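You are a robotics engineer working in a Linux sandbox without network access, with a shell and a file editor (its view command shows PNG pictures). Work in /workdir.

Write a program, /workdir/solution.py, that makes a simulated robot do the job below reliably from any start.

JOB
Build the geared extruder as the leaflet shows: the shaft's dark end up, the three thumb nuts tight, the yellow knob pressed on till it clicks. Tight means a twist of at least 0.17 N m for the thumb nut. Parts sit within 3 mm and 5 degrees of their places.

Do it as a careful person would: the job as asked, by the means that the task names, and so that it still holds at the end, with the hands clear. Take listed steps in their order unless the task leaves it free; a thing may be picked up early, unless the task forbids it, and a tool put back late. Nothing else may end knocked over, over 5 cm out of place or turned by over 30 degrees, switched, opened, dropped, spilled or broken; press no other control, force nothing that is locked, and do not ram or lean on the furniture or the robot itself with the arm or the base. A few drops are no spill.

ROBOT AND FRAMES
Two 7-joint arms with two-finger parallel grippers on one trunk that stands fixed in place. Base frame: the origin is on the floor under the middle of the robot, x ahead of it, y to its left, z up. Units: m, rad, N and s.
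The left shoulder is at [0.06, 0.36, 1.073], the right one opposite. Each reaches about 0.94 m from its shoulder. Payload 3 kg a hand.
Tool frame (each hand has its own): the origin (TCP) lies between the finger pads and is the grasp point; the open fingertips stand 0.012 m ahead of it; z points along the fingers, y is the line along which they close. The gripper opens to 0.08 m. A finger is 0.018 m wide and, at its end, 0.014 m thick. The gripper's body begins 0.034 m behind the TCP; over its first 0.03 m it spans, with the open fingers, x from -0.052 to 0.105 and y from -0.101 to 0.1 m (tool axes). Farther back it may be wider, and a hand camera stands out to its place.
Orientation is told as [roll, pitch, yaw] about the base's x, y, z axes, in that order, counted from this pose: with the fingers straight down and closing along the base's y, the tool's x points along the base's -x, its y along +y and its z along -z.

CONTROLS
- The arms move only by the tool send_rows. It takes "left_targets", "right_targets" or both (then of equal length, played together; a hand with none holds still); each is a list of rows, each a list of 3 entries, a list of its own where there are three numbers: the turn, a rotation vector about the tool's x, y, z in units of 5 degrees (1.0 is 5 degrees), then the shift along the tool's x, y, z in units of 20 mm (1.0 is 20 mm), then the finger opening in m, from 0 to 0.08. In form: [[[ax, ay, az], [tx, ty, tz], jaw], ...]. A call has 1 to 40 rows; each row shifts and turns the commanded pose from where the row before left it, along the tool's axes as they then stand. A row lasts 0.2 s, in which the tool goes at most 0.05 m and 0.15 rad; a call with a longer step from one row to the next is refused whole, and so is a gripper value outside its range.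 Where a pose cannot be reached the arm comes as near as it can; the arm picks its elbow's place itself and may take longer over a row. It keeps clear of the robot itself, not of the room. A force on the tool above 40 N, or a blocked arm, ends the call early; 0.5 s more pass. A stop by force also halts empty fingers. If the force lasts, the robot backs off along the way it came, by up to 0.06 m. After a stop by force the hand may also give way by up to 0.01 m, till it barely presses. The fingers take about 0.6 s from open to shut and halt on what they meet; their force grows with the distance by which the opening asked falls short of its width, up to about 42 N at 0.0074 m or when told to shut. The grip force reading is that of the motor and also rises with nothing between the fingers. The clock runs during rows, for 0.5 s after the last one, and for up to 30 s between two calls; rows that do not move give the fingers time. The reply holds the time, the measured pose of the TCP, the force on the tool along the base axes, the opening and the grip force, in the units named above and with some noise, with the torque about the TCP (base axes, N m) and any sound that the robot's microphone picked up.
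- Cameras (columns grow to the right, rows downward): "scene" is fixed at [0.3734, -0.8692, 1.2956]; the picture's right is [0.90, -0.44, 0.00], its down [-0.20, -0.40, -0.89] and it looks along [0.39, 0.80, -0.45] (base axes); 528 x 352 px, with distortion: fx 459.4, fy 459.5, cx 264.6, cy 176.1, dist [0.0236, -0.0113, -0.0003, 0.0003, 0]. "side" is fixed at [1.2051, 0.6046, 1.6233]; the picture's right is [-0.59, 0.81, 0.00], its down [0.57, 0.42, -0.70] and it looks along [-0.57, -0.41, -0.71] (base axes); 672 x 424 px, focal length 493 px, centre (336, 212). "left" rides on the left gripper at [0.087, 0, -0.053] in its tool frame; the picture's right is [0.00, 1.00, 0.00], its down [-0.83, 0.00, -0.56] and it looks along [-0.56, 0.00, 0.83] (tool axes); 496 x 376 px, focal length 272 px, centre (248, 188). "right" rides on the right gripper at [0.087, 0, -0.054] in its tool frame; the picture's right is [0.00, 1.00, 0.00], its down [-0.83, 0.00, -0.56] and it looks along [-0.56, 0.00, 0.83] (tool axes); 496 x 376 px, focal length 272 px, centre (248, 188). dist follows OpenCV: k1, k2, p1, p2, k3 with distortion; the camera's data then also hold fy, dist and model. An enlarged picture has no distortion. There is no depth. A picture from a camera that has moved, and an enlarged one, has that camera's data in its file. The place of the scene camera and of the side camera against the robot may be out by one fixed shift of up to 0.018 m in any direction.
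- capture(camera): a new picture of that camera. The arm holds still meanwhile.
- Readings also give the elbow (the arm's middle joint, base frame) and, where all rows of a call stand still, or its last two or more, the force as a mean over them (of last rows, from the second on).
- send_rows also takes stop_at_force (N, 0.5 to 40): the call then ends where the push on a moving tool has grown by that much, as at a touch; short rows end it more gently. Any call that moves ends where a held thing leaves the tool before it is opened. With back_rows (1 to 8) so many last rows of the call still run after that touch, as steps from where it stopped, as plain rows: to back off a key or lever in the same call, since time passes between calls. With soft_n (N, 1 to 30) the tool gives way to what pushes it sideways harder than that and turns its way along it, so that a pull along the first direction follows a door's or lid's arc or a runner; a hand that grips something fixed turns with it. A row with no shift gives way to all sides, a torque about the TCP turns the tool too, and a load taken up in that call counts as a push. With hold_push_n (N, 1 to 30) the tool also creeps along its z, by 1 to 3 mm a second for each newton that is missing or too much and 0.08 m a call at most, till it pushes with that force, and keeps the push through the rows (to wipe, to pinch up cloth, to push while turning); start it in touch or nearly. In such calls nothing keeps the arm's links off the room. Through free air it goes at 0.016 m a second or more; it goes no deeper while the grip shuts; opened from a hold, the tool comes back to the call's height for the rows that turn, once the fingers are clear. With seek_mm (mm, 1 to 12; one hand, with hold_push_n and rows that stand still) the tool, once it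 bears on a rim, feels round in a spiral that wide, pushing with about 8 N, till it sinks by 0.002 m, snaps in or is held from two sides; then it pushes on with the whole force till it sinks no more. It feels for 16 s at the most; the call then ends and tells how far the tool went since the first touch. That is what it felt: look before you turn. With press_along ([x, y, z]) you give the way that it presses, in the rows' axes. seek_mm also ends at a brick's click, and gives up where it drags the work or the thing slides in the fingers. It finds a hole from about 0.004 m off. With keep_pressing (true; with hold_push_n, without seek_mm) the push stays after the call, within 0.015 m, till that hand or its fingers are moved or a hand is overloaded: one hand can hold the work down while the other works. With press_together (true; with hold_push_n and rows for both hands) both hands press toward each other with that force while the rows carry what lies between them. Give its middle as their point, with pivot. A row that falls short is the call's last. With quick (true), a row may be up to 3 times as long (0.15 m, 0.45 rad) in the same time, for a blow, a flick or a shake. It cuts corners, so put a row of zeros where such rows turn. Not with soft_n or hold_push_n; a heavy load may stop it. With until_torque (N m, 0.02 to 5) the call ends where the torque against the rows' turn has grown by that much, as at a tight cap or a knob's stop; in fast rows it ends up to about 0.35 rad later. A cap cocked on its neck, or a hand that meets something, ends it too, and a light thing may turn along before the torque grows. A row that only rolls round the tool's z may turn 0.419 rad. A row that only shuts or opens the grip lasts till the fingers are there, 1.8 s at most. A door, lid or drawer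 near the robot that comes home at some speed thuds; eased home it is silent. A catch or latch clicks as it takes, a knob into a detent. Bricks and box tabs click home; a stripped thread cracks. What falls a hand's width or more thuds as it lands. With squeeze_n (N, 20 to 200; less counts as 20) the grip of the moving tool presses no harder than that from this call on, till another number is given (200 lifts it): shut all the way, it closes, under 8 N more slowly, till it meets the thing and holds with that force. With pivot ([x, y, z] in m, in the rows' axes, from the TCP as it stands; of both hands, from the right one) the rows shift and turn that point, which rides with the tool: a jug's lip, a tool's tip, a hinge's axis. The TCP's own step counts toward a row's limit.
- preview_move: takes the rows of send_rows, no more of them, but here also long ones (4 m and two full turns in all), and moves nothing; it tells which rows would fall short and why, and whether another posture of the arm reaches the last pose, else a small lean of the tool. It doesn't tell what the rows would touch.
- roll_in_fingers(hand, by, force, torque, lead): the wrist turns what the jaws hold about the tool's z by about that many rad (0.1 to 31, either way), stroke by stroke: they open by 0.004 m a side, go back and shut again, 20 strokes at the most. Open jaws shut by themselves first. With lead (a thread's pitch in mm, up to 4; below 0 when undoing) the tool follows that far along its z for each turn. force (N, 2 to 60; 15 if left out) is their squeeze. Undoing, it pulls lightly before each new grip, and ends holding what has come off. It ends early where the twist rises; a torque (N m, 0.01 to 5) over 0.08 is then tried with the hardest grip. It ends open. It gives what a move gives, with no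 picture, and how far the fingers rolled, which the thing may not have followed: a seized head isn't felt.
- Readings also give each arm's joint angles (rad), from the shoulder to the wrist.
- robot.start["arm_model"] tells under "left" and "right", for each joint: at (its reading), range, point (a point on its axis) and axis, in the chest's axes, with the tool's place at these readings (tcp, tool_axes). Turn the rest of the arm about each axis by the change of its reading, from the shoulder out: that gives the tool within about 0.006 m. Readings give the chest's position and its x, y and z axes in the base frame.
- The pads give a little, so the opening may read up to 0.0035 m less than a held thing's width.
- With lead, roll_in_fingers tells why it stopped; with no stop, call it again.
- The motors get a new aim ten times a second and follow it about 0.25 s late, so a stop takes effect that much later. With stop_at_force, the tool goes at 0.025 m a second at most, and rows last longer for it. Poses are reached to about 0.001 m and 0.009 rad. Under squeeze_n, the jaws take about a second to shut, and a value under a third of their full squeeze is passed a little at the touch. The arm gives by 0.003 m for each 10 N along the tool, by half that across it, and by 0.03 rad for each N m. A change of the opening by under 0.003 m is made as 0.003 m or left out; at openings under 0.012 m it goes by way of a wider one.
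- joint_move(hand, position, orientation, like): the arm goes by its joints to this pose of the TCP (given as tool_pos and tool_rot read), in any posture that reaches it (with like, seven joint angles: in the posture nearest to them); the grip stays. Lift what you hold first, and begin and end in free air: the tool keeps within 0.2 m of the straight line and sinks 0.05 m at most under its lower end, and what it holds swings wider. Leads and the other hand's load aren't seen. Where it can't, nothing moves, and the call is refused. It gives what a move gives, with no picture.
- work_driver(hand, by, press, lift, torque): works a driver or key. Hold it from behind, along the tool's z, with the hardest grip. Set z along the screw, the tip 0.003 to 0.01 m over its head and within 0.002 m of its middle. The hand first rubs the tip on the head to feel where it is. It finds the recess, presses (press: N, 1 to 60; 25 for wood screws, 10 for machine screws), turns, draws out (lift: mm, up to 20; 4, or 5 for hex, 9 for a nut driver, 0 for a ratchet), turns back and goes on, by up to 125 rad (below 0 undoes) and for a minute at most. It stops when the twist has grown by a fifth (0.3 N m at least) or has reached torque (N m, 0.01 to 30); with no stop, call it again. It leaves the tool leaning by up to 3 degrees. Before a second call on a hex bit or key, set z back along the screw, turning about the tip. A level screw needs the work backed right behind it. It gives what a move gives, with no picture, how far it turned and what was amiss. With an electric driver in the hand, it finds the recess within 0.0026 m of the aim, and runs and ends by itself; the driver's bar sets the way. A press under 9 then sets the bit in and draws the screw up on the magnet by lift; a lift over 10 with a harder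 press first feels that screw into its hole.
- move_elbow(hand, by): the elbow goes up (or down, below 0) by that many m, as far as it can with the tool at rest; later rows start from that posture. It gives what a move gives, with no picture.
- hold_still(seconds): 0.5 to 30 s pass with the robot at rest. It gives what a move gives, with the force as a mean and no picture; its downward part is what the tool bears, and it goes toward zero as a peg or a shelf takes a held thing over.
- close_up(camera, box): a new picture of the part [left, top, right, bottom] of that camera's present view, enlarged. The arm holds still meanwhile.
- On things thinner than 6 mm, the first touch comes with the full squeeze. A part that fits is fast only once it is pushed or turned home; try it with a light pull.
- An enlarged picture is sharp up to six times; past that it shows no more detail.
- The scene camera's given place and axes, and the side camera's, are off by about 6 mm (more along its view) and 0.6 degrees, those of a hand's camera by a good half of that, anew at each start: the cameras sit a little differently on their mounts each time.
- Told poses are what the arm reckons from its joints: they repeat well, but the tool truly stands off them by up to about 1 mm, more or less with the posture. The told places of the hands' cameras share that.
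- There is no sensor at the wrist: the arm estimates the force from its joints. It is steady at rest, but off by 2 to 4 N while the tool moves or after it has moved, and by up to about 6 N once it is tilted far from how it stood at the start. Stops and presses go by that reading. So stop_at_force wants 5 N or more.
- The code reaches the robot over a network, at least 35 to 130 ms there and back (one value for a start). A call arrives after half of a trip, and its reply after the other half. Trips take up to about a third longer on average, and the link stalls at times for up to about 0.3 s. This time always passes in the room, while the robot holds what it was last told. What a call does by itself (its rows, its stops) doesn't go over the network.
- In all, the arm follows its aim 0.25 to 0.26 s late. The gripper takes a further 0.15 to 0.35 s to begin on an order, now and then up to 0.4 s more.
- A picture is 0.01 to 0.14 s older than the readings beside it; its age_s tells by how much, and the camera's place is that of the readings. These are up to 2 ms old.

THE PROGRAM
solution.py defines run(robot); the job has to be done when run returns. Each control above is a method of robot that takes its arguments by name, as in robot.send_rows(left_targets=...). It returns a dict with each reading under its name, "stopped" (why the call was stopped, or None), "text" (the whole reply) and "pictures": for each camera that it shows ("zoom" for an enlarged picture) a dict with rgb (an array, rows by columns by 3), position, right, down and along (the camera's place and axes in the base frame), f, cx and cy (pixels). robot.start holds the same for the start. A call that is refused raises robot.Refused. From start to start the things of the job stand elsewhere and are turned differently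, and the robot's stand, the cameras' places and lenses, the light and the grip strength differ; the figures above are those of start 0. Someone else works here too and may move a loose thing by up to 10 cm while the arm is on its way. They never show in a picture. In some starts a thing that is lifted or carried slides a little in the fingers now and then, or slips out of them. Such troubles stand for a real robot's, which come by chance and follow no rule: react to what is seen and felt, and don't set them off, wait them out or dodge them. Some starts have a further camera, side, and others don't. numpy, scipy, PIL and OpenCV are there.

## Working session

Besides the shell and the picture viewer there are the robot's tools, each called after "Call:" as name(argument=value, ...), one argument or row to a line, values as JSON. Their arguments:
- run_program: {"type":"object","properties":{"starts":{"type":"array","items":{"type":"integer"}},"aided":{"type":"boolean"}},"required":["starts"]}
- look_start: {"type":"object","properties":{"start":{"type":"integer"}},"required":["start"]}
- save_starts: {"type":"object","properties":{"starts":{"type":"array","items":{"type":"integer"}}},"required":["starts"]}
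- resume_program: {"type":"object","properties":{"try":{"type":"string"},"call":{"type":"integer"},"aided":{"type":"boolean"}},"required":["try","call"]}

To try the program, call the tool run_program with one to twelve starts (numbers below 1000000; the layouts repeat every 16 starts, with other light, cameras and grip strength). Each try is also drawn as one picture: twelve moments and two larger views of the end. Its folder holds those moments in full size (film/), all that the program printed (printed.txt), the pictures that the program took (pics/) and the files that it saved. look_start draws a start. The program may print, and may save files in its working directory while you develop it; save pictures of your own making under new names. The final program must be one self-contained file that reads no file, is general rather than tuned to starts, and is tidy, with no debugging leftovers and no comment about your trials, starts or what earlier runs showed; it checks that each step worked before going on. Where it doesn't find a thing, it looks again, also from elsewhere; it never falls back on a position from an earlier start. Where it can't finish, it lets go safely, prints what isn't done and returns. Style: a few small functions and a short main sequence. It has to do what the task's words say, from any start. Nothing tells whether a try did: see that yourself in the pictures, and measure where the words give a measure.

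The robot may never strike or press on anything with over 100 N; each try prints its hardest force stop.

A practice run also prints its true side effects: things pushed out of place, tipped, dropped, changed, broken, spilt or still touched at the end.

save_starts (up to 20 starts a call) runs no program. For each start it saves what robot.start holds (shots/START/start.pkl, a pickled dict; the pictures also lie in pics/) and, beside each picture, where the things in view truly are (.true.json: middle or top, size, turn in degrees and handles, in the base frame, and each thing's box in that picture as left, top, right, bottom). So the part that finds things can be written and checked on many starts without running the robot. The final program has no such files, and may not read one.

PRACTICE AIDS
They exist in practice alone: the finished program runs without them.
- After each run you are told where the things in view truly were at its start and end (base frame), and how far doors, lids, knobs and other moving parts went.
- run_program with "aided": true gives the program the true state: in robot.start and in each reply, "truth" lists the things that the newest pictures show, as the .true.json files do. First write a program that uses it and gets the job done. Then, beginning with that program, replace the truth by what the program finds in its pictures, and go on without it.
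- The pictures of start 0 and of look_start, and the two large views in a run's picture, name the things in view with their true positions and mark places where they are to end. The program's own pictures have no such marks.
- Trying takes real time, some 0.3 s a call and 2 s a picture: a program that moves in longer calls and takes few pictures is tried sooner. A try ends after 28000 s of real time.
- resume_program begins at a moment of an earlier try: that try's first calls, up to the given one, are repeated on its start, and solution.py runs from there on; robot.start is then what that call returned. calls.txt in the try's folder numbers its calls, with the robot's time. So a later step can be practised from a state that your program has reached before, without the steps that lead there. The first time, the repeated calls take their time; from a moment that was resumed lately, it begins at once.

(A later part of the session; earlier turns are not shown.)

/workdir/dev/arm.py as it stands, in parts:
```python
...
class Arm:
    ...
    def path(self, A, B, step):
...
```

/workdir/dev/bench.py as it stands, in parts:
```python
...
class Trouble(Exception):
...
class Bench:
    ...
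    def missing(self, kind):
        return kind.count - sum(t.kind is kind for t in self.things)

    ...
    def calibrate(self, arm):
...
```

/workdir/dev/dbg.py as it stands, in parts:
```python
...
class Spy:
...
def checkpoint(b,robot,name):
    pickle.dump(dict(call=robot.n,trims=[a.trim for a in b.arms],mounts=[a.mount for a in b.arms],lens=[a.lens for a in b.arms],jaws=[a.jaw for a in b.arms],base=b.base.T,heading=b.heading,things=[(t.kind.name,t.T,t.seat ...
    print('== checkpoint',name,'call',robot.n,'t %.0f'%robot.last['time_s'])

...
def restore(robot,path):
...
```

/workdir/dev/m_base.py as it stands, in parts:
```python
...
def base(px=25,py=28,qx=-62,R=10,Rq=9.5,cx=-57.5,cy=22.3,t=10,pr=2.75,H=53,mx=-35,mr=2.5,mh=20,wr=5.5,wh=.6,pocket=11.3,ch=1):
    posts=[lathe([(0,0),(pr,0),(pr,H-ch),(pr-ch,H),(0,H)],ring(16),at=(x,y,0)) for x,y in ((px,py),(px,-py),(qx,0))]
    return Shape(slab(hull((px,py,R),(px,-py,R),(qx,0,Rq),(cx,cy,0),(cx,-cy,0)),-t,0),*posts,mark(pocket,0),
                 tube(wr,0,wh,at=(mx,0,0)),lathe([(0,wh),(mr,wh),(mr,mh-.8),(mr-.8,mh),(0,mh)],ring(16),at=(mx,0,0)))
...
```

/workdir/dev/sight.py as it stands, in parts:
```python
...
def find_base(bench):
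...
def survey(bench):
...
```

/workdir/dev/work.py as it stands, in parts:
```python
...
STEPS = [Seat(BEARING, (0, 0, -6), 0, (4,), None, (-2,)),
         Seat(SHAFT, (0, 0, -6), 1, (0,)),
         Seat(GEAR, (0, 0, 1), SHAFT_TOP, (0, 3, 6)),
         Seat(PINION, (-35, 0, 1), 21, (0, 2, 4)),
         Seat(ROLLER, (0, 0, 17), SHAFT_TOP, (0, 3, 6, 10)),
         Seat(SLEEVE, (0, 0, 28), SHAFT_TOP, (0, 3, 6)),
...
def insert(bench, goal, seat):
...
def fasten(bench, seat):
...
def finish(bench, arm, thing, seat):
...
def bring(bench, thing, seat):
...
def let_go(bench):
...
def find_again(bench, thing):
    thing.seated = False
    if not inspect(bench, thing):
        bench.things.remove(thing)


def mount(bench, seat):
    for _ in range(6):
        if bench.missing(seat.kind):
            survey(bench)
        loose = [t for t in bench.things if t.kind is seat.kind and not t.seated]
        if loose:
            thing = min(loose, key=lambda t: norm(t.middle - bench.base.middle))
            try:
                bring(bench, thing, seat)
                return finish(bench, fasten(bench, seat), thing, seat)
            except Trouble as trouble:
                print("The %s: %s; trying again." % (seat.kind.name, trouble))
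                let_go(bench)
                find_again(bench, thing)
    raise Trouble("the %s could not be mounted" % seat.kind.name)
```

```bash
cd /workdir/dev; python - <<'E'
s=open('work.py').read()
i=s.index("def mount(bench, seat)")
s=s[:i]+'''def next_part(bench, kind):
    if bench.missing(kind):
        survey(bench)
    loose = [t for t in bench.things if t.kind is kind and not t.seated]
    if not loose:
        raise Trouble("it is not in sight")
    return min(loose, key=lambda t: norm(t.middle - bench.base.middle))


def mount(bench, seat, tries=6):
    thing = None
    for _ in range(tries):
        try:
            if thing in bench.things:
                let_go(bench)
                find_again(bench, thing)
            thing = next_part(bench, seat.kind)
            bring(bench, thing, seat)
            return finish(bench, fasten(bench, seat), thing, seat)
        except Trouble as trouble:
            print("The %s: %s." % (seat.kind.name, trouble))
    raise Trouble("the %s could not be mounted" % seat.kind.name)


def get_ready(bench):
    bench.base = find_base(bench)
    for arm in bench.arms[::-1]:
        bench.calibrate(arm)
    bench.heading = bench.base.T[:3, :3]
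    survey(bench)
'''
open('work.py','w').write(s)
E
cat >> dbg.py <<'E'
def drive(robot,resume=None,last=99,tries=3,minutes=70):
    import work as W,time,traceback
    np.set_printoptions(precision=2,suppress=True,linewidth=190)
    sys.stdout=open('log.txt','w',buffering=1); print(time.strftime('%X')); t0=time.time()
    try:
        if resume: robot,b=restore(robot,resume)
        else:
            robot=Spy(robot); b=W.Bench(robot); W.get_ready(b); print('missing',[k.name for k in W.KINDS if b.missing(k)]); checkpoint(b,robot,0)
        for k in range(sum(t.seated for t in b.things),min(last,len(W.STEPS))):
            if time.time()-t0>minutes*60: print('OUT OF TIME'); break
            W.mount(b,W.STEPS[k],tries); checkpoint(b,robot,k+1); print('wall',time.strftime('%X'))
        else: print('ALL DONE')
    except Exception: print('FAILED',traceback.format_exc()[-900:])
    W.let_go(b); print(time.strftime('%X'),time.process_time())
E
cat > ../solution.py <<'E'
import sys; sys.path.insert(0,'/workdir/dev')
from dbg import drive
def run(robot):
    drive(robot, last=11, minutes=35)
E
```

```text
(no output)
```

Call:
run_program(
  starts=[48,49,50,51,53,54,55,56,58,59,61,63],
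)

```text
start 48: the program ran to its end; ended at 1061 s after 533 calls; force stops 0; side effects: none; picture: runs/031_start48/film.png
truly, at the start (base frame, m): sealed bearing middle [0.745, 0.125, 0.758], turned -90.0 degrees; sealed bearing middle [0.745, 0.185, 0.758], turned -90.0 degrees; sealed bearing middle [0.745, 0.245, 0.758], turned -90.0 degrees; drive shaft middle [0.745, 0.305, 0.78], turned -90.0 degrees; large gear middle [0.815, 0.242, 0.76], turned -76.0 degrees; pinion middle [0.707, 0.194, 0.758], turned 47.0 degrees; brass drive roller middle [0.804, 0.343, 0.754], turned 28.0 degrees; nylon sleeve middle [0.855, 0.295, 0.759], turned -90.0 degrees; idler bridge middle [0.811, 0.099, 0.767], turned 77.0 degrees; long spacer middle [0.728, -0.172, 0.767], turned -161.0 degrees; bearing cover middle [0.835, -0.224, 0.763], turned -90.0 degrees; thumb nut middle [0.679, -0.359, 0.747], turned -39.0 degrees; thumb nut middle [0.815, -0.346, 0.756], turned 158.0 degrees; thumb nut middle [0.934, -0.41, 0.747], turned -14.0 degrees; feed knob middle [0.681, -0.118, 0.751], turned 52.0 degrees; extruder base middle [0.795, 0.004, 0.8], turned -90.0 degrees
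truly, at the end (base frame, m): sealed bearing middle [0.795, -0.015, 0.795], turned -90.0 degrees; sealed bearing middle [0.795, -0.035, 0.821], turned 143.0 degrees; sealed bearing middle [0.795, -0.016, 0.844], turned -1.0 degrees; drive shaft middle [0.795, -0.016, 0.823], turned 90.0 degrees; large gear middle [0.795, -0.015, 0.807], turned -164.0 degrees; pinion middle [0.795, 0.02, 0.808], turned 145.0 degrees; brass drive roller middle [0.795, -0.015, 0.82], turned 101.0 degrees; nylon sleeve middle [0.795, -0.015, 0.83], turned -151.0 degrees; idler bridge middle [0.795, -0.032, 0.816], turned -90.0 degrees; long spacer middle [0.795, 0.047, 0.816], turned 157.0 degrees; bearing cover middle [0.795, 0.003, 0.839], turned -90.0 degrees; thumb nut middle [0.679, -0.359, 0.747], turned -39.0 degrees; thumb nut middle [0.815, -0.346, 0.756], turned 158.0 degrees; thumb nut middle [0.934, -0.41, 0.747], turned -14.0 degrees; feed knob middle [0.681, -0.118, 0.751], turned 51.0 degrees

start 49: the program ran to its end; ended at 589 s after 337 calls; force stops 0; side effects: none; picture: runs/031_start49/film.png
truly, at the start (base frame, m): sealed bearing middle [0.745, 0.025, 0.758], turned -90.0 degrees; sealed bearing middle [0.745, 0.085, 0.758], turned -90.0 degrees; sealed bearing middle [0.745, 0.145, 0.758], turned -90.0 degrees; drive shaft middle [0.745, 0.205, 0.78], turned -90.0 degrees; large gear middle [0.845, 0.13, 0.76], turned -141.0 degrees; pinion middle [0.715, -0.016, 0.758], turned -158.0 degrees; brass drive roller middle [0.658, 0.186, 0.746], turned 81.0 degrees; nylon sleeve middle [0.855, 0.195, 0.759], turned -90.0 degrees; idler bridge middle [0.668, -0.242, 0.752], turned 0.0 degrees; long spacer middle [0.704, -0.071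, 0.767], turned 148.0 degrees; bearing cover middle [0.835, -0.324, 0.763], turned -90.0 degrees; thumb nut middle [0.747, -0.5, 0.747], turned -145.0 degrees; thumb nut middle [0.918, -0.392, 0.756], turned -128.0 degrees; thumb nut middle [0.656, -0.392, 0.747], turned -95.0 degrees; feed knob middle [0.693, -0.142, 0.757], turned -79.0 degrees; extruder base middle [0.795, -0.096, 0.8], turned -90.0 degrees
truly, at the end (base frame, m): sealed bearing middle [0.795, -0.118, 0.799], turned -4.0 degrees; sealed bearing middle [0.745, 0.085, 0.758], turned -90.0 degrees; sealed bearing middle [0.745, 0.145, 0.758], turned -90.0 degrees; drive shaft middle [0.642, 0.052, 0.771], turned -40.0 degrees; large gear middle [0.845, 0.13, 0.76], turned -141.0 degrees; pinion middle [0.715, -0.017, 0.758], turned -158.0 degrees; brass drive roller middle [0.658, 0.186, 0.746], turned 81.0 degrees; nylon sleeve middle [0.855, 0.195, 0.759], turned -90.0 degrees; idler bridge middle [0.668, -0.242, 0.752], turned 0.0 degrees; long spacer middle [0.704, -0.071, 0.767], turned 148.0 degrees; bearing cover middle [0.835, -0.325, 0.763], turned -90.0 degrees; thumb nut middle [0.747, -0.5, 0.747], turned -145.0 degrees; thumb nut middle [0.918, -0.392, 0.756], turned -129.0 degrees; thumb nut middle [0.656, -0.392, 0.747], turned -95.0 degrees; feed knob middle [0.693, -0.142, 0.757], turned -79.0 degrees

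start 50: the program ran to its end; ended at 1039 s after 550 calls; force stops 0; side effects: none; picture: runs/031_start50/film.png
truly, at the start (base frame, m): sealed bearing middle [0.745, 0.025, 0.758], turned -90.0 degrees; sealed bearing middle [0.745, 0.085, 0.758], turned -90.0 degrees; sealed bearing middle [0.745, 0.145, 0.758], turned -90.0 degrees; drive shaft middle [0.745, 0.205, 0.78], turned -90.0 degrees; large gear middle [0.819, 0.072, 0.76], turned 116.0 degrees; pinion middle [0.702, 0.139, 0.758], turned -37.0 degrees; brass drive roller middle [0.655, 0.21, 0.746], turned -24.0 degrees; nylon sleeve middle [0.855, 0.195, 0.759], turned -90.0 degrees; idler bridge middle [0.681, -0.28, 0.756], turned -99.0 degrees; long spacer middle [0.7, -0.246, 0.767], turned -114.0 degrees; bearing cover middle [0.835, -0.324, 0.763], turned -90.0 degrees; thumb nut middle [0.85, -0.49, 0.747], turned -2.0 degrees; thumb nut middle [0.731, -0.496, 0.747], turned -137.0 degrees; thumb nut middle [0.895, -0.414, 0.756], turned 14.0 degrees; feed knob middle [0.764, -0.335, 0.757], turned -15.0 degrees; extruder base middle [0.795, -0.096, 0.8], turned -90.0 degrees
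truly, at the end (base frame, m): sealed bearing middle [0.795, -0.116, 0.795], turned -97.0 degrees; sealed bearing middle [0.794, -0.136, 0.822], turned 74.0 degrees; sealed bearing middle [0.795, -0.115, 0.845], turned -165.0 degrees; drive shaft middle [0.795, -0.116, 0.823], turned -55.0 degrees; large gear middle [0.795, -0.116, 0.807], turned -40.0 degrees; pinion middle [0.795, -0.081, 0.808], turned 18.0 degrees; brass drive roller middle [0.795, -0.115, 0.82], turned -54.0 degrees; nylon sleeve middle [0.795, -0.115, 0.83], turned -89.0 degrees; idler bridge middle [0.795, -0.133, 0.816], turned -90.0 degrees; long spacer middle [0.795, -0.053, 0.816], turned -142.0 degrees; bearing cover middle [0.795, -0.096, 0.839], turned -90.0 degrees; thumb nut middle [0.85, -0.49, 0.747], turned -2.0 degrees; thumb nut middle [0.731, -0.496, 0.747], turned -137.0 degrees; thumb nut middle [0.895, -0.414, 0.756], turned 14.0 degrees; feed knob middle [0.764, -0.335, 0.757], turned -15.0 degrees

start 51: the program ran to its end; ended at 785 s after 434 calls; force stops 0; side effects: none; picture: runs/031_start51/film.png
truly, at the start (base frame, m): sealed bearing middle [0.745, 0.225, 0.758], turned -90.0 degrees; sealed bearing middle [0.745, 0.285, 0.758], turned -90.0 degrees; sealed bearing middle [0.745, 0.345, 0.758], turned -90.0 degrees; drive shaft middle [0.745, 0.405, 0.78], turned -90.0 degrees; large gear middle [0.841, 0.268, 0.757], turned -105.0 degrees; pinion middle [0.81, 0.207, 0.758], turned -94.0 degrees; brass drive roller middle [0.693, 0.402, 0.754], turned 39.0 degrees; nylon sleeve middle [0.855, 0.395, 0.759], turned -90.0 degrees; idler bridge middle [0.687, -0.023, 0.756], turned -53.0 degrees; long spacer middle [0.704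, 0.08, 0.767], turned -12.0 degrees; bearing cover middle [0.835, -0.124, 0.763], turned -90.0 degrees; thumb nut middle [0.676, -0.302, 0.747], turned 175.0 degrees; thumb nut middle [0.743, -0.292, 0.747], turned 70.0 degrees; thumb nut middle [0.862, -0.247, 0.756], turned -176.0 degrees; feed knob middle [0.709, -0.121, 0.757], turned -71.0 degrees
truly, at the end (base frame, m): sealed bearing middle [0.794, 0.085, 0.795], turned 121.0 degrees; sealed bearing middle [0.788, 0.068, 0.825], turned -119.0 degrees; sealed bearing middle [0.794, 0.085, 0.847], turned -138.0 degrees; drive shaft middle [0.794, 0.085, 0.823], turned -20.0 degrees; large gear middle [0.794, 0.085, 0.807], turned -110.0 degrees; pinion middle [0.793, 0.12, 0.808], turned -121.0 degrees; brass drive roller middle [0.794, 0.085, 0.82], turned 128.0 degrees; nylon sleeve middle [0.794, 0.085, 0.83], turned -139.0 degrees; idler bridge middle [0.795, 0.068, 0.816], turned -89.0 degrees; long spacer middle [0.793, 0.147, 0.816], turned -95.0 degrees; bearing cover middle [0.794, 0.103, 0.839], turned -89.0 degrees; thumb nut middle [0.676, -0.302, 0.747], turned 175.0 degrees; thumb nut middle [0.743, -0.292, 0.747], turned 70.0 degrees; thumb nut middle [0.862, -0.247, 0.756], turned -176.0 degrees; feed knob middle [0.709, -0.121, 0.757], turned -71.0 degrees

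start 53: the program ran to its end; ended at 715 s after 360 calls; force stops 0; side effects: none; picture: runs/031_start53/film.png
truly, at the start (base frame, m): sealed bearing middle [0.745, 0.125, 0.758], turned -90.0 degrees; sealed bearing middle [0.745, 0.185, 0.758], turned -90.0 degrees; sealed bearing middle [0.745, 0.245, 0.758], turned -90.0 degrees; drive shaft middle [0.745, 0.305, 0.78], turned -90.0 degrees; large gear middle [0.82, 0.21, 0.763], turned -90.0 degrees; pinion middle [0.661, -0.081, 0.749], turned -96.0 degrees; brass drive roller middle [0.631, 0.354, 0.746], turned 149.0 degrees; nylon sleeve middle [0.855, 0.295, 0.759], turned -90.0 degrees; idler bridge middle [0.694, 0.009, 0.756], turned -84.0 degrees; long spacer middle [0.792, -0.123, 0.767], turned -28.0 degrees; bearing cover middle [0.835, -0.224, 0.763], turned -90.0 degrees; thumb nut middle [0.895, -0.365, 0.749], turned 153.0 degrees; thumb nut middle [0.706, -0.276, 0.756], turned -5.0 degrees; thumb nut middle [0.773, -0.399, 0.747], turned 153.0 degrees; feed knob middle [0.75, -0.223, 0.757], turned -177.0 degrees; extruder base middle [0.795, 0.004, 0.8], turned -90.0 degrees
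truly, at the end (base frame, m): sealed bearing middle [0.796, -0.013, 0.8], turned -91.0 degrees; sealed bearing middle [0.648, 0.088, 0.744], turned -111.0 degrees; sealed bearing middle [0.745, 0.245, 0.758], turned -90.0 degrees; drive shaft middle [0.745, 0.305, 0.78], turned -90.0 degrees; large gear middle [0.82, 0.21, 0.763], turned -90.0 degrees; pinion middle [0.661, -0.081, 0.749], turned -96.0 degrees; brass drive roller middle [0.631, 0.354, 0.746], turned 149.0 degrees; nylon sleeve middle [0.855, 0.295, 0.759], turned -90.0 degrees; idler bridge middle [0.694, 0.009, 0.756], turned -83.0 degrees; long spacer middle [0.792, -0.123, 0.767], turned -28.0 degrees; bearing cover middle [0.835, -0.224, 0.763], turned -90.0 degrees; thumb nut middle [0.895, -0.365, 0.749], turned 153.0 degrees; thumb nut middle [0.706, -0.276, 0.756], turned -5.0 degrees; thumb nut middle [0.773, -0.399, 0.747], turned 153.0 degrees; feed knob middle [0.75, -0.223, 0.757], turned -177.0 degrees

start 54: the program ran to its end; ended at 714 s after 376 calls; force stops 0; side effects: none; picture: runs/031_start54/film.png
truly, at the start (base frame, m): sealed bearing middle [0.745, 0.125, 0.758], turned -90.0 degrees; sealed bearing middle [0.745, 0.185, 0.758], turned -90.0 degrees; sealed bearing middle [0.745, 0.245, 0.758], turned -90.0 degrees; drive shaft middle [0.745, 0.305, 0.78], turned -90.0 degrees; large gear middle [0.85, 0.241, 0.757], turned -172.0 degrees; pinion middle [0.698, 0.111, 0.758], turned 34.0 degrees; brass drive roller middle [0.756, 0.278, 0.754], turned -79.0 degrees; nylon sleeve middle [0.855, 0.295, 0.759], turned -90.0 degrees; idler bridge middle [0.669, 0.023, 0.754], turned 19.0 degrees; long spacer middle [0.662, -0.197,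 0.746], turned 97.0 degrees; bearing cover middle [0.835, -0.224, 0.763], turned -90.0 degrees; thumb nut middle [0.682, -0.293, 0.751], turned 64.0 degrees; thumb nut middle [0.765, -0.297, 0.756], turned 87.0 degrees; thumb nut middle [0.743, -0.362, 0.751], turned 55.0 degrees; feed knob middle [0.697, -0.176, 0.757], turned -156.0 degrees; extruder base middle [0.795, 0.004, 0.8], turned -90.0 degrees
truly, at the end (base frame, m): sealed bearing middle [0.793, -0.012, 0.8], turned -44.0 degrees; sealed bearing middle [0.641, -0.089, 0.744], turned -84.0 degrees; sealed bearing middle [0.744, 0.247, 0.758], turned -90.0 degrees; drive shaft middle [0.744, 0.307, 0.78], turned -90.0 degrees; large gear middle [0.849, 0.242, 0.757], turned -172.0 degrees; pinion middle [0.697, 0.113, 0.758], turned 34.0 degrees; brass drive roller middle [0.755, 0.28, 0.754], turned -79.0 degrees; nylon sleeve middle [0.854, 0.296, 0.759], turned -90.0 degrees; idler bridge middle [0.669, 0.023, 0.754], turned 19.0 degrees; long spacer middle [0.662, -0.197, 0.746], turned 97.0 degrees; bearing cover middle [0.834, -0.223, 0.763], turned -90.0 degrees; thumb nut middle [0.681, -0.293, 0.751], turned 67.0 degrees; thumb nut middle [0.764, -0.295, 0.756], turned 87.0 degrees; thumb nut middle [0.743, -0.361, 0.751], turned 59.0 degrees; feed knob middle [0.696, -0.174, 0.757], turned -156.0 degrees

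start 55: the program crashed; ended at 281 s after 169 calls; force stops 3, the hardest at 67 N; side effects: extruder base is still touched; extruder bearing low is still touched; picture: runs/031_start55/film.png
truly, at the start (base frame, m): sealed bearing middle [0.745, 0.125, 0.758], turned -90.0 degrees; sealed bearing middle [0.745, 0.185, 0.758], turned -90.0 degrees; sealed bearing middle [0.745, 0.245, 0.758], turned -90.0 degrees; drive shaft middle [0.745, 0.305, 0.78], turned -90.0 degrees; large gear middle [0.82, 0.21, 0.763], turned -90.0 degrees; pinion middle [0.702, -0.047, 0.758], turned 72.0 degrees; brass drive roller middle [0.658, 0.276, 0.746], turned -65.0 degrees; nylon sleeve middle [0.855, 0.295, 0.759], turned -90.0 degrees; idler bridge middle [0.699, -0.248, 0.767], turned -6.0 degrees; long spacer middle [0.718, 0.089, 0.767], turned -95.0 degrees; bearing cover middle [0.835, -0.224, 0.763], turned -90.0 degrees; thumb nut middle [0.914, -0.315, 0.756], turned -174.0 degrees; thumb nut middle [0.709, -0.35, 0.756], turned -168.0 degrees; thumb nut middle [0.662, -0.396, 0.747], turned 5.0 degrees; feed knob middle [0.795, -0.134, 0.757], turned 124.0 degrees; extruder base middle [0.795, 0.004, 0.8], turned -90.0 degrees
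truly, at the end (base frame, m): sealed bearing middle [0.643, 0.015, 0.79], turned -83.0 degrees; sealed bearing middle [0.745, 0.182, 0.758], turned -90.0 degrees; sealed bearing middle [0.745, 0.242, 0.758], turned -90.0 degrees; drive shaft middle [0.745, 0.302, 0.78], turned -90.0 degrees; large gear middle [0.82, 0.207, 0.763], turned -90.0 degrees; pinion middle [0.702, -0.048, 0.758], turned 72.0 degrees; brass drive roller middle [0.658, 0.276, 0.746], turned -65.0 degrees; nylon sleeve middle [0.855, 0.292, 0.759], turned -90.0 degrees; idler bridge middle [0.699, -0.251, 0.767], turned -6.0 degrees; long spacer middle [0.718, 0.086, 0.767], turned -95.0 degrees; bearing cover middle [0.835, -0.227, 0.763], turned -90.0 degrees; thumb nut middle [0.914, -0.318, 0.756], turned -174.0 degrees; thumb nut middle [0.709, -0.353, 0.756], turned -168.0 degrees; thumb nut middle [0.662, -0.396, 0.747], turned 5.0 degrees; feed knob middle [0.795, -0.137, 0.757], turned 124.0 degrees; extruder base middle [0.64, 0.034, 0.791], turned -83.0 degrees
Traceback (most recent call last):
  File "solution.py", line 4, in run
    drive(robot, last=11, minutes=35)
    ~~~~~^^^^^^^^^^^^^^^^^^^^^^^^^^^^
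  File "/workdir/dev/dbg.py", line 124, in drive
    W.let_go(b); print(time.strftime('%X'),time.process_time())
    ~~~~~~~~^^^
  File "/workdir/dev/work.py", line 382, in let_go
    set_down(bench, pose(free_spot(bench, thing)) @ thing.kind.resting(arm.tool @ offset))
    ~~~~~~~~^^^^^^^^^^^^^^^^^^^^^^^^^^^^^^^^^^^^^^^^^^^^^^^^^^^^^^^^^^^^^^^^^^^^^^^^^^^^^^
  File "/workdir/dev/work.py", line 176, in set_down
    bench.travel(arm, raised(goal, .025) @ inv(offset))
    ~~~~~~~~~~~~^^^^^^^^^^^^^^^^^^^^^^^^^^^^^^^^^^^^^^^
  File "/workdir/dev/bench.py", line 69, in travel
    self.travel_alone(arm, goal)
    ~~~~~~~~~~~~~~~~~^^^^^^^^^^^
  File "/workdir/dev/bench.py", line 84, in travel_alone
    raise Trouble(stopped)
bench.Trouble: stopped in row 11 (left hand): the force on the tool passed its limit at 42 N (the readings are from after the stop); the commanded pose is now the measured one

start 56: the program ran to its end; ended at 499 s after 284 calls; force stops 0; side effects: none; picture: runs/031_start56/film.png
truly, at the start (base frame, m): sealed bearing middle [0.745, 0.025, 0.758], turned -90.0 degrees; sealed bearing middle [0.745, 0.085, 0.758], turned -90.0 degrees; sealed bearing middle [0.745, 0.145, 0.758], turned -90.0 degrees; drive shaft middle [0.745, 0.205, 0.78], turned -90.0 degrees; large gear middle [0.82, 0.11, 0.763], turned -90.0 degrees; pinion middle [0.765, -0.013, 0.758], turned -134.0 degrees; brass drive roller middle [0.661, 0.215, 0.745], turned 50.0 degrees; nylon sleeve middle [0.855, 0.195, 0.759], turned -90.0 degrees; idler bridge middle [0.785, -0.22, 0.767], turned -90.0 degrees; long spacer middle [0.724, -0.062, 0.767], turned -96.0 degrees; bearing cover middle [0.835, -0.324, 0.763], turned -90.0 degrees; thumb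 nut middle [0.781, -0.49, 0.747], turned 74.0 degrees; thumb nut middle [0.693, -0.382, 0.756], turned -107.0 degrees; thumb nut middle [0.653, -0.434, 0.747], turned -63.0 degrees; feed knob middle [0.699, -0.335, 0.757], turned -25.0 degrees; extruder base middle [0.795, -0.096, 0.8], turned -90.0 degrees
truly, at the end (base frame, m): sealed bearing middle [0.795, -0.118, 0.8], turned -67.0 degrees; sealed bearing middle [0.745, 0.084, 0.758], turned -90.0 degrees; sealed bearing middle [0.745, 0.144, 0.758], turned -90.0 degrees; drive shaft middle [0.643, -0.126, 0.771], turned -1.0 degrees; large gear middle [0.82, 0.109, 0.763], turned -90.0 degrees; pinion middle [0.765, -0.014, 0.758], turned -134.0 degrees; brass drive roller middle [0.661, 0.215, 0.745], turned 50.0 degrees; nylon sleeve middle [0.855, 0.194, 0.759], turned -90.0 degrees; idler bridge middle [0.785, -0.221, 0.767], turned -90.0 degrees; long spacer middle [0.724, -0.063, 0.767], turned -95.0 degrees; bearing cover middle [0.835, -0.325, 0.763], turned -90.0 degrees; thumb nut middle [0.781, -0.49, 0.747], turned 74.0 degrees; thumb nut middle [0.693, -0.383, 0.756], turned -107.0 degrees; thumb nut middle [0.653, -0.434, 0.747], turned -63.0 degrees; feed knob middle [0.699, -0.336, 0.757], turned -25.0 degrees

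start 58: the program ran to its end; ended at 424 s after 207 calls; force stops 0; side effects: none; picture: runs/031_start58/film.png
truly, at the start (base frame, m): sealed bearing middle [0.745, 0.075, 0.758], turned -90.0 degrees; sealed bearing middle [0.745, 0.135, 0.758], turned -90.0 degrees; sealed bearing middle [0.745, 0.195, 0.758], turned -90.0 degrees; drive shaft middle [0.745, 0.255, 0.78], turned -90.0 degrees; large gear middle [0.695, -0.046, 0.757], turned 84.0 degrees; pinion middle [0.8, 0.142, 0.758], turned 72.0 degrees; brass drive roller middle [0.706, 0.258, 0.754], turned -112.0 degrees; nylon sleeve middle [0.855, 0.245, 0.759], turned -90.0 degrees; idler bridge middle [0.692, -0.164, 0.767], turned -8.0 degrees; long spacer middle [0.774, -0.243, 0.767], turned 71.0 degrees; bearing cover middle [0.835, -0.274, 0.763], turned -90.0 degrees; thumb nut middle [0.793, -0.437, 0.747], turned -127.0 degrees; thumb nut middle [0.866, -0.413, 0.749], turned -102.0 degrees; thumb nut middle [0.725, -0.356, 0.756], turned 118.0 degrees; feed knob middle [0.77, -0.302, 0.757], turned -93.0 degrees; extruder base middle [0.795, -0.046, 0.8], turned -90.0 degrees
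truly, at the end (base frame, m): sealed bearing middle [0.644, 0.043, 0.744], turned -104.0 degrees; sealed bearing middle [0.745, 0.132, 0.758], turned -90.0 degrees; sealed bearing middle [0.745, 0.192, 0.758], turned -90.0 degrees; drive shaft middle [0.745, 0.252, 0.78], turned -90.0 degrees; large gear middle [0.695, -0.049, 0.757], turned 84.0 degrees; pinion middle [0.8, 0.139, 0.758], turned 72.0 degrees; brass drive roller middle [0.706, 0.255, 0.754], turned -112.0 degrees; nylon sleeve middle [0.855, 0.242, 0.759], turned -90.0 degrees; idler bridge middle [0.692, -0.167, 0.767], turned -8.0 degrees; long spacer middle [0.774, -0.246, 0.767], turned 71.0 degrees; bearing cover middle [0.835, -0.277, 0.763], turned -90.0 degrees; thumb nut middle [0.793, -0.437, 0.747], turned -127.0 degrees; thumb nut middle [0.866, -0.417, 0.749], turned -104.0 degrees; thumb nut middle [0.725, -0.359, 0.756], turned 118.0 degrees; feed knob middle [0.77, -0.305, 0.757], turned -93.0 degrees

start 59: the program ran to its end; ended at 515 s after 255 calls; force stops 0; side effects: none; picture: runs/031_start59/film.png
truly, at the start (base frame, m): sealed bearing middle [0.745, 0.075, 0.758], turned -90.0 degrees; sealed bearing middle [0.745, 0.135, 0.758], turned -90.0 degrees; sealed bearing middle [0.745, 0.195, 0.758], turned -90.0 degrees; drive shaft middle [0.745, 0.255, 0.78], turned -90.0 degrees; large gear middle [0.846, 0.088, 0.757], turned -67.0 degrees; pinion middle [0.66, -0.092, 0.749], turned -52.0 degrees; brass drive roller middle [0.792, 0.205, 0.754], turned -109.0 degrees; nylon sleeve middle [0.855, 0.245, 0.759], turned -90.0 degrees; idler bridge middle [0.676, -0.017, 0.756], turned 86.0 degrees; long spacer middle [0.696, -0.307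, 0.767], turned 68.0 degrees; bearing cover middle [0.835, -0.274, 0.763], turned -90.0 degrees; thumb nut middle [0.793, -0.443, 0.747], turned -132.0 degrees; thumb nut middle [0.695, -0.361, 0.756], turned -63.0 degrees; thumb nut middle [0.746, -0.367, 0.756], turned 81.0 degrees; feed knob middle [0.741, -0.289, 0.757], turned 64.0 degrees; extruder base middle [0.795, -0.046, 0.8], turned -90.0 degrees
truly, at the end (base frame, m): sealed bearing middle [0.795, -0.064, 0.795], turned -82.0 degrees; sealed bearing middle [0.745, 0.135, 0.758], turned -90.0 degrees; sealed bearing middle [0.745, 0.195, 0.758], turned -90.0 degrees; drive shaft middle [0.795, -0.065, 0.823], turned 20.0 degrees; large gear middle [0.817, -0.075, 0.823], turned 174.0 degrees; pinion middle [0.66, -0.092, 0.749], turned -52.0 degrees; brass drive roller middle [0.792, 0.205, 0.754], turned -110.0 degrees; nylon sleeve middle [0.855, 0.245, 0.759], turned -90.0 degrees; idler bridge middle [0.676, -0.017, 0.756], turned 86.0 degrees; long spacer middle [0.696, -0.307, 0.767], turned 68.0 degrees; bearing cover middle [0.835, -0.274, 0.763], turned -90.0 degrees; thumb nut middle [0.793, -0.443, 0.747], turned -132.0 degrees; thumb nut middle [0.695, -0.361, 0.756], turned -63.0 degrees; thumb nut middle [0.746, -0.367, 0.756], turned 81.0 degrees; feed knob middle [0.741, -0.289, 0.757], turned 64.0 degrees

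start 61: the program ran to its end; ended at 552 s after 288 calls; force stops 1, the hardest at 40 N; side effects: none; picture: runs/031_start61/film.png
truly, at the start (base frame, m): sealed bearing middle [0.745, 0.175, 0.758], turned -90.0 degrees; sealed bearing middle [0.745, 0.235, 0.758], turned -90.0 degrees; sealed bearing middle [0.745, 0.295, 0.758], turned -90.0 degrees; drive shaft middle [0.745, 0.355, 0.78], turned -90.0 degrees; large gear middle [0.825, 0.22, 0.757], turned -166.0 degrees; pinion middle [0.658, 0.04, 0.749], turned -114.0 degrees; brass drive roller middle [0.656, 0.308, 0.746], turned -36.0 degrees; nylon sleeve middle [0.855, 0.345, 0.759], turned -90.0 degrees; idler bridge middle [0.698, -0.033, 0.767], turned -170.0 degrees; long spacer middle [0.701, -0.149, 0.767], turned -69.0 degrees; bearing cover middle [0.835, -0.174, 0.763], turned -90.0 degrees; thumb nut middle [0.923, -0.318, 0.75], turned 11.0 degrees; thumb nut middle [0.763, -0.258, 0.756], turned -160.0 degrees; thumb nut middle [0.929, -0.255, 0.749], turned -30.0 degrees; feed knob middle [0.704, -0.21, 0.757], turned 12.0 degrees
truly, at the end (base frame, m): sealed bearing middle [0.795, 0.034, 0.795], turned 12.0 degrees; sealed bearing middle [0.745, 0.235, 0.758], turned -90.0 degrees; sealed bearing middle [0.745, 0.295, 0.758], turned -90.0 degrees; drive shaft middle [0.795, 0.034, 0.823], turned -176.0 degrees; large gear middle [0.642, 0.144, 0.748], turned -161.0 degrees; pinion middle [0.658, 0.04, 0.749], turned -114.0 degrees; brass drive roller middle [0.656, 0.308, 0.746], turned -36.0 degrees; nylon sleeve middle [0.855, 0.345, 0.759], turned -90.0 degrees; idler bridge middle [0.698, -0.033, 0.767], turned -170.0 degrees; long spacer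 middle [0.701, -0.149, 0.767], turned -69.0 degrees; bearing cover middle [0.835, -0.174, 0.763], turned -90.0 degrees; thumb nut middle [0.923, -0.318, 0.75], turned 11.0 degrees; thumb nut middle [0.763, -0.258, 0.756], turned -160.0 degrees; thumb nut middle [0.929, -0.255, 0.749], turned -30.0 degrees; feed knob middle [0.704, -0.21, 0.757], turned 12.0 degrees

start 63: the program ran to its end; ended at 631 s after 385 calls; force stops 0; side effects: none; picture: runs/031_start63/film.png
truly, at the start (base frame, m): sealed bearing middle [0.745, 0.025, 0.758], turned -90.0 degrees; sealed bearing middle [0.745, 0.085, 0.758], turned -90.0 degrees; sealed bearing middle [0.745, 0.145, 0.758], turned -90.0 degrees; drive shaft middle [0.745, 0.205, 0.78], turned -90.0 degrees; large gear middle [0.691, -0.114, 0.757], turned -29.0 degrees; pinion middle [0.694, 0.008, 0.758], turned -115.0 degrees; brass drive roller middle [0.759, 0.313, 0.746], turned 65.0 degrees; nylon sleeve middle [0.855, 0.195, 0.759], turned -90.0 degrees; idler bridge middle [0.698, -0.338, 0.767], turned 10.0 degrees; long spacer middle [0.67, -0.215, 0.746], turned 94.0 degrees; bearing cover middle [0.835, -0.324, 0.763], turned -90.0 degrees; thumb nut middle [0.795, -0.447, 0.756], turned 178.0 degrees; thumb nut middle [0.703, -0.464, 0.749], turned 85.0 degrees; thumb nut middle [0.656, -0.441, 0.747], turned -114.0 degrees; feed knob middle [0.754, -0.282, 0.758], turned 55.0 degrees; extruder base middle [0.795, -0.096, 0.8], turned -90.0 degrees
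truly, at the end (base frame, m): sealed bearing middle [0.795, -0.115, 0.795], turned 31.0 degrees; sealed bearing middle [0.745, 0.085, 0.758], turned -90.0 degrees; sealed bearing middle [0.745, 0.145, 0.758], turned -90.0 degrees; drive shaft middle [0.795, -0.115, 0.823], turned -59.0 degrees; large gear middle [0.795, -0.115, 0.807], turned 73.0 degrees; pinion middle [0.795, -0.08, 0.808], turned -58.0 degrees; brass drive roller middle [0.795, -0.115, 0.82], turned 88.0 degrees; nylon sleeve middle [0.795, -0.115, 0.83], turned -73.0 degrees; idler bridge middle [0.698, -0.338, 0.767], turned 10.0 degrees; long spacer middle [0.67, -0.215, 0.746], turned 94.0 degrees; bearing cover middle [0.835, -0.324, 0.763], turned -90.0 degrees; thumb nut middle [0.795, -0.447, 0.756], turned 178.0 degrees; thumb nut middle [0.703, -0.464, 0.749], turned 85.0 degrees; thumb nut middle [0.656, -0.441, 0.747], turned -114.0 degrees; feed knob middle [0.754, -0.282, 0.758], turned 55.0 degrees
```

```bash
cd /workdir/dev; for s in 55 49 56; do echo "=== $s"; ./lg 031_start$s | head -60; done
```

```text
=== 55
== checkpoint 0 call 144 t 222
 costs [8.1, 7.2, 2.6]
bearing direct left cost 8.1 g 5.1 tilt 0>0 lean 29>29 w22 tcp [ 1.5 0. 18.8] z -2.0 closing 112 call 144 cpu 74
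 f028_bearing score 0.64 moved [ 0.9 -0.67 -0.23] tilt 0.6
 lifted [-0.1 0.2 20.1] [-0.1 0. 0.1] F [-1.7, 0.9, -1.4] w 0.0204 c150 t248 
 f029_bearing score 0.59 moved [-0.4 1.63 0.62] tilt 1.1
 in hand [ 1.14 0.24 -1.36] [ 0.17 1.09 -0.22]
 slid [ 0.6 -0. 1.8] [ 0.1 -0. -0. ] F [-2.6, 0.9, 4.6] w 0.0204 c154 t257 
 feel [ 0.5 -0.1 1.1] [ 0. -0.1 0.1] F [-4.4, 1.3, 9.2] w 0.0204 c155 t258 
 feel [ 0.6 -0.1 1.1] [ 0. -0.1 0.1] F [-3.3, 1.1, 6.3] w 0.0204 c156 t259 
 feel [ 0.4 -0.1 1.1] [-0.1 -0.2 0. ] F [1.2, 0.2, 5.7] w 0.0204 c157 t260 
 feel [ 0.2 -0.5 1. ] [-0. 0.3 0.1] F [-5.6, 1.8, 5.0] w 0.0202 c158 t262 
 feel [ 0.3 -0.7 1. ] [ 0.2 -0. 0. ] F [-3.0, -1.2, 4.7] w 0.0202 c159 t263 
 feel [-0.8 0.6 0.8] [-0.2 -0.4 -0.1] F [2.5, -3.7, 5.0] w 0.0202 c160 t265 
 feel [-1.1 1.4 0.7] [-0. 0.3 -0.1] F [0.4, -1.2, 6.4] w 0.0204 c161 t266 
 f031_bearing score 0.42 moved [ 0.02 -1.25 1.81] tilt 3.9
 in hand [-1.92 -0.44 -0.99] [-0.28 3.68 0.14]
 f032_base score 0.14 moved [-1.91 4.31 -0.08] tilt 0.3
The bearing: the base is not where it was.
The bearing: stopped in row 13 (left hand): the force on the tool passed its limit at 46 N (the readings are from after the stop); the commanded pose is now the measured 
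The bearing: stopped in row 12 (left hand): the force on the tool passed its limit at 67 N (the readings are from after the stop); the commanded pose is now the measured 
FAILED Traceback (most recent call last):
 File "/workdir/dev/dbg.py", line 121, in drive
 W.mount(b,W.STEPS[k],tries); checkpoint(b,robot,k+1); print('wall',time.strftime('%X'))
 ~~~~~~~^^^^^^^^^^^^^^^^^^^^
 File "/workdir/dev/work.py", line 416, in mount
 raise Trouble("the %s could not be mounted" % seat.kind.name)
bench.Trouble: the bearing could not be mounted

=== 49
== checkpoint 0 call 147 t 277
bearing direct right cost 5.2 g 2.6 tilt 0>0 lean 0>0 w22 tcp [ 0. 0. 16.] z -2.0 closing -90 call 147 cpu 143
 f028_bearing score 0.60 moved [ 1.36 -0.33 0.07] tilt 0.6
 lifted [ 0.3 -0.2 20. ] [0.1 0. 0. ] F [1.9, -0.2, -1.9] w 0.0209 c153 t292 
 f029_bearing score 0.58 moved [ 0.12 1.51 -1.03] tilt 0.7
 in hand [-1.51 -0.13 1.02] [ 0.08 -0.67 0.01]
 slid [-0.4 -1.1 0.1] [0.1 0.1 0. ] F [1.6, 0.6, 0.6] w 0.0209 c157 t301 
 f032_bearing score 0.55 moved [-0.04 0.21 1.66] tilt 8.8
 seated at [-0.22 -0.04 1.66]
 push right cost 0.3 pitch 0 tcp [ -0.01 -42.01 13.4 ]
 pushed [1.5 0.4 3.1] [-0.5 -3.4 -0.2] F [-1.1, 1.3, 2.9] w 0.0796 c166 t316 
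 f035_bearing score 0.59 moved [0.17 0.12 1.75] tilt 9.6
 seated at [-0.12 0.17 1.75]
 push right cost 0.3 pitch 0 tcp [ -0.01 -42.01 13.4 ]
 pushed [1.6 0.1 3. ] [-0.2 -3.6 -0.2] F [1.2, -0.5, 1.7] w 0.0799 c174 t329 
 f038_bearing score 0.61 moved [0.14 0.13 1.5 ] tilt 10.3
 seated at [-0.13 0.14 1.5 ]
== checkpoint 1 call 178 t 332
shaft direct left cost 3.2 g 1.1 tilt 0>0 lean 29>29 w8 tcp [-3.5 0. 52.2] z -6.0 closing 142 call 178 cpu 144
 f039_shaft score 0.76 moved [ 0.24 -1.22 0.17] tilt 0.2
 lifted [-0.1 0.2 20.2] [-0.1 -0. 0.2] F [-0.9, 1.0, 0.4] w 0.0076 c185 t347 
 f040_shaft score 0.74 moved [-0.31 0.58 0.44] tilt 0.2
 in hand [ 0.32 0.27 -0.68] [ 0.02 -0.06 -0. ]
 slid [ 0.6 -0.4 7.6] [-0. -0. 0.1] F [0.6, 1.7, 1.4] w 0.0076 c189 t357 
 feel [-0.2 0.1 -0.1] [-0.2 -0.3 -0.1] F [0.2, 2.6, 8.8] w 0.0076 c190 t358 
 feel [ 0.3 -0.1 0. ] [-0.1 0.3 -0.1] F [-1.2, 3.3, 5.9] w 0.0076 c191 t360 
 feel [-0.1 -0.2 0. ] [ 0.2 -0.3 -0.1] F [0.4, 1.8, 6.1] w 0.0076 c192 t361 
 feel [ 0.1 -0.2 -0.1] [-0.1 0.3 0.5] F [-1.3, 4.4, 6.5] w 0.0076 c193 t362 
 feel [ 0.5 -0.1 -0.1] [-0.2 0.2 -0.1] F [-1.5, 2.7, 4.7] w 0.0076 c194 t364 
 feel [-0.5 0.9 -0.3] [-0. -0.5 -0.1] F [2.0, 1.0, 5.3] w 0.0076 c195 t365 
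 feel [-0.7 0.5 -0.3] [ 0.2 -0.3 0.1] F [3.1, 3.9, 6.6] w 0.0076 c196 t366 
 f042_shaft score 0.73 moved [-0.07 0.31 0.09] tilt 0.7
 in hand [ 0.18 0.2 -0.2 ] [-0.2 0.19 0.12]
 slid [ 0.4 -0.9 7.7] [ 0.2 0.1 -0. ] F [1.2, 1.4, 1.1] w 0.0076 c202 t378 
 feel [ 0.1 0. -0.1] [-0. -0. -0.] F [-2.0, 3.5, 9.5] w 0.0076 c203 t379 
 feel [ 0.5 -0.2 -0.1] [0.1 0.2 0.1] F [-2.9, 3.3, 6.2] w 0.0076 c204 t381 
 feel [-0.1 0.2 -0.1] [-0.3 -0.5 0.1] F [1.9, 0.8, 4.9] w 0.0076 c205 t382 
 feel [ 0.1 -0.4 -0.1] [-0. -0.2 0.1] F [-1.2, 4.0, 7.1] w 0.0076 c206 t383 
 feel [ 1.5 -0.5 -0.1] [-0.1 0.4 0.1] F [-3.3, 0.9, 6.1] w 0.0076 c207 t385 
 feel [ 0. 1.2 -0.2] [-0.3 -0.7 -0. ] F [3.1, -1.9, 4.5] w 0.0076 c208 t386 
 feel [-0.9 0.5 -0.2] [0.3 0.1 0.1] F [3.2, 2.1, 6.0] w 0.0076 c209 t387 
 f044_shaft score 0.75 moved [0.07 0.12 0.12] tilt 1.1
 in hand [-0.04 0.14 -0.11] [-0.18 0.74 0.11]
 slid [ 0.1 -0.2 7.5] [-0.1 -0.2 -0. ] F [0.2, 0.8, 1.9] w 0.0076 c215 t399 
 feel [ 0. 0. -0.1] [-0. 0. 0.] F [-2.4, 2.7, 8.4] w 0.0076 c216 t400 
 feel [ 0.1 -0.1 -0.1] [-0. 0. 0.] F [-1.4, 2.0, 5.8] w 0.0076 c217 t401 
 feel [-0.1 0.2 -0.1] [-0.2 -0.2 -0.1] F [0.9, 0.2, 5.1] w 0.0076 c218 t403 
 feel [ 0.1 -0.4 -0.1] [0.2 0.2 0. ] F [-1.5, 3.3, 5.6] w 0.0076 c219 t404 
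 feel [ 1.3 -0.6 0.1] [-0.1 0.2 0. ] F [-1.4, 0.2, 4.8] w 0.0076 c220 t406 
 feel [ 0.3 1. -0.1] [-0.3 -0.6 -0. ] F [3.7, -2.1, 4.5] w 0.0076 c221 t407 
 feel [-1. 0.7 0. ] [ 0.5 -0.3 0.1] F [4.9, 2.4, 7.0] w 0.0076 c222 t408 
The shaft: it does not slide on.
 v046_shaft score 0.12 like 0.00 weight -2 at [641.3 52.9 769.3] tilt 179.6 low -1.7
 v048_shaft score 0.34 like 0.00 weight -1 at [878.3 248.1 749.1] tilt 90.1 low 5.2
 v049_shaft score 0.32 like 0.00 weight -3 at [880.5 248.6 746.6] tilt 90.6 low 2.4
 v050_shaft score 0.57 like 0.00 weight 18 at [963.5 143.4 749.5] tilt 98.7 low 1.4
 costs [None, 0.9, None]
The shaft: no way to take it.
 v051_shaft score 0.43 like 0.00 weight 2 at [967.2 143.4 746. ] tilt 91.1 low 1.6
 v053_shaft score 0.30 like 0.00 weight -5 at [877.9 248.7 746.3] tilt 90.3 low 2.3
=== 56
== checkpoint 0 call 144 t 259
bearing direct right cost 5.2 g 2.6 tilt 0>0 lean 0>0 w22 tcp [ 0. 0. 16.] z -2.0 closing -90 call 144 cpu 145
 f028_bearing score 0.59 moved [-0.45 0.39 -0.44] tilt 0.1
 lifted [-0.2 -0.5 19.4] [ 0. -0. -0.] F [-0.3, 2.0, -0.2] w 0.0205 c150 t276 
 f029_bearing score 0.59 moved [ 0. 1.59 -1.28] tilt 0.8
 in hand [-1.59 -0.01 1.29] [-0.24 -0.68 -0.01]
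 slid [ 0.6 -0.6 0.1] [-0.1 0.3 0.1] F [0.3, 0.2, 1.4] w 0.0205 c154 t285 
 f032_bearing score 0.68 moved [ 0.33 -0.01 1.11] tilt 9.2
 seated at [0.01 0.33 1.11]
== checkpoint 1 call 159 t 291
shaft direct left cost 3.1 g 1.1 tilt 0>0 lean 29>29 w8 tcp [-3.5 0. 52.2] z -6.0 closing 142 call 159 cpu 146
 f033_shaft score 0.82 moved [-0.6 0.01 -0.23] tilt 0.1
 lifted [-0.2 -0.1 20.5] [-0.1 -0.2 0.2] F [0.4, 0.3, -0.7] w 0.0076 c166 t306 
 f034_shaft score 0.78 moved [0.51 0.45 0.34] tilt 0.4
 in hand [-0.28 0.67 -0.23] [-0.24 -0.2 0.13]
 slid [ 0.3 -0.4 7.4] [-0.1 -0.2 -0. ] F [2.0, 0.3, -0.7] w 0.0076 c170 t316 
 feel [-0.1 0. -0.1] [-0.1 -0.1 0. ] F [0.3, 1.5, 9.3] w 0.0076 c171 t318 
 feel [ 0.3 -0.1 -0.1] [-0.1 0.2 0. ] F [-1.8, 1.0, 6.3] w 0.0076 c172 t319 
 feel [ 0. 0.1 -0.2] [-0.1 -0.1 0.1] F [2.3, 0.2, 4.5] w 0.0076 c173 t320 
 feel [ 0.1 -0.4 -0.2] [0.3 0.1 0. ] F [-1.0, 2.2, 7.0] w 0.0076 c174 t322 
 feel [ 1. -0.8 -0.3] [-0.1 0.2 -0.1] F [-0.8, -1.1, 5.1] w 0.0076 c175 t323 
 feel [-0.4 0.8 -0.5] [-0.3 -0.8 -0. ] F [5.0, -3.6, 6.0] w 0.0073 c176 t324 
 feel [-1.2 0.7 -0.6] [0.4 0.3 0. ] F [2.9, 1.7, 6.3] w 0.0073 c177 t326 
 f036_shaft score 0.79 moved [ 1.19 -0.83 0.01] tilt 0.4
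 in hand [-1.29 0.06 0.68] [-0.01 -0.5 -0. ]
 slid [ 0. -0.3 6.8] [-0.2 -0.2 0. ] F [0.6, -1.3, -0.2] w 0.0073 c183 t338 
 feel [-0.1 0.1 -0.1] [-0.1 -0.1 -0. ] F [-1.2, 0.0, 9.5] w 0.0073 c184 t339 
 feel [ 0.3 0. -0.2] [-0.1 0.3 -0.1] F [-2.5, -0.4, 6.1] w 0.0073 c185 t340 
 feel [-0.1 0. -0.2] [ 0.1 -0.5 0. ] F [0.6, -0.6, 5.5] w 0.0073 c186 t342 
 feel [ 0.3 -0.5 -0.2] [ 0.4 0.1 -0. ] F [-1.4, 1.4, 7.3] w 0.0073 c187 t343 
 feel [ 1.1 -0.1 -0.1] [-0.4 0.3 -0. ] F [-0.4, -2.5, 5.2] w 0.0073 c188 t344 
 feel [-0.4 1.2 -0.5] [-0.3 -0.4 -0.1] F [4.9, -4.9, 5.2] w 0.0073 c189 t346 
 feel [-1.1 0.9 -0.4] [ 0.6 -0.1 0. ] F [3.3, 1.2, 5.9] w 0.0073 c190 t347 
 f038_shaft score 0.80 moved [ 1.06 -0.7 0.01] tilt 0.4
 in hand [-1.13 0.08 0.59] [-0.05 -0.67 0.02]
 slid [ 0.5 -0.9 6.3] [-0.3 -0.1 0.1] F [1.6, 0.9, -1.1] w 0.0073 c196 t359 
 feel [ 0.4 -0.2 -0.1] [-0. -0.2 0.1] F [-2.1, 3.7, 9.1] w 0.0073 c197 t360 
 feel [ 0.9 0.1 -0.2] [-0.2 0. -0.6] F [0.1, 1.1, 6.0] w 0.0073 c198 t361 
 feel [ 0. 0.4 -0.3] [-0.2 -0.2 0.3] F [4.7, 1.2, 5.3] w 0.0073 c199 t363 
 feel [ 0.1 -0.4 -0.3] [0.5 0.3 0.1] F [-0.2, 4.6, 7.3] w 0.0073 c200 t364 
 feel [ 0.4 -0.1 -0.5] [-0.2 -0.2 0.1] F [2.1, -0.7, 3.7] w 0.0073 c201 t366 
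 feel [ 0.4 1.1 -0.6] [-0.2 -0.1 -0.1] F [4.8, -1.2, 4.9] w 0.0073 c202 t367 
 feel [-1.3 1.5 -0.9] [ 0.2 -0.1 0.1] F [4.3, 3.4, 6.6] w 0.0073 c203 t368 
The shaft: it does not slide on.
 v040_shaft score 0.00 like 0.00 weight -3 at [ 643. -125.7 771.2] tilt 180.0 low 0.2
 v042_shaft score 0.36 like 0.00 weight 1 at [878.5 247.8 748.4] tilt 89.9 low 4.5
The shaft: it is not in sight.
 v044_shaft score 0.30 like 0.00 weight -7 at [ 692.8 -425. 741.3] tilt 88.4 low -3.4
The shaft: it is not in sight.
FAILED Traceback (most recent call last):
 File "/workdir/dev/dbg.py", line 121, in drive
 W.mount(b,W.STEPS[k],tries); checkpoint(b,robot,k+1); print('wall',time.strftime('%X'))
 ~~~~~~~^^^^^^^^^^^^^^^^^^^^
 File "/workdir/dev/work.py", line 416, in mount
 raise Trouble("the %s could not be mounted" % seat.kind.name)
bench.Trouble: the shaft could not be mounted

00:56:57 190.428957415
```

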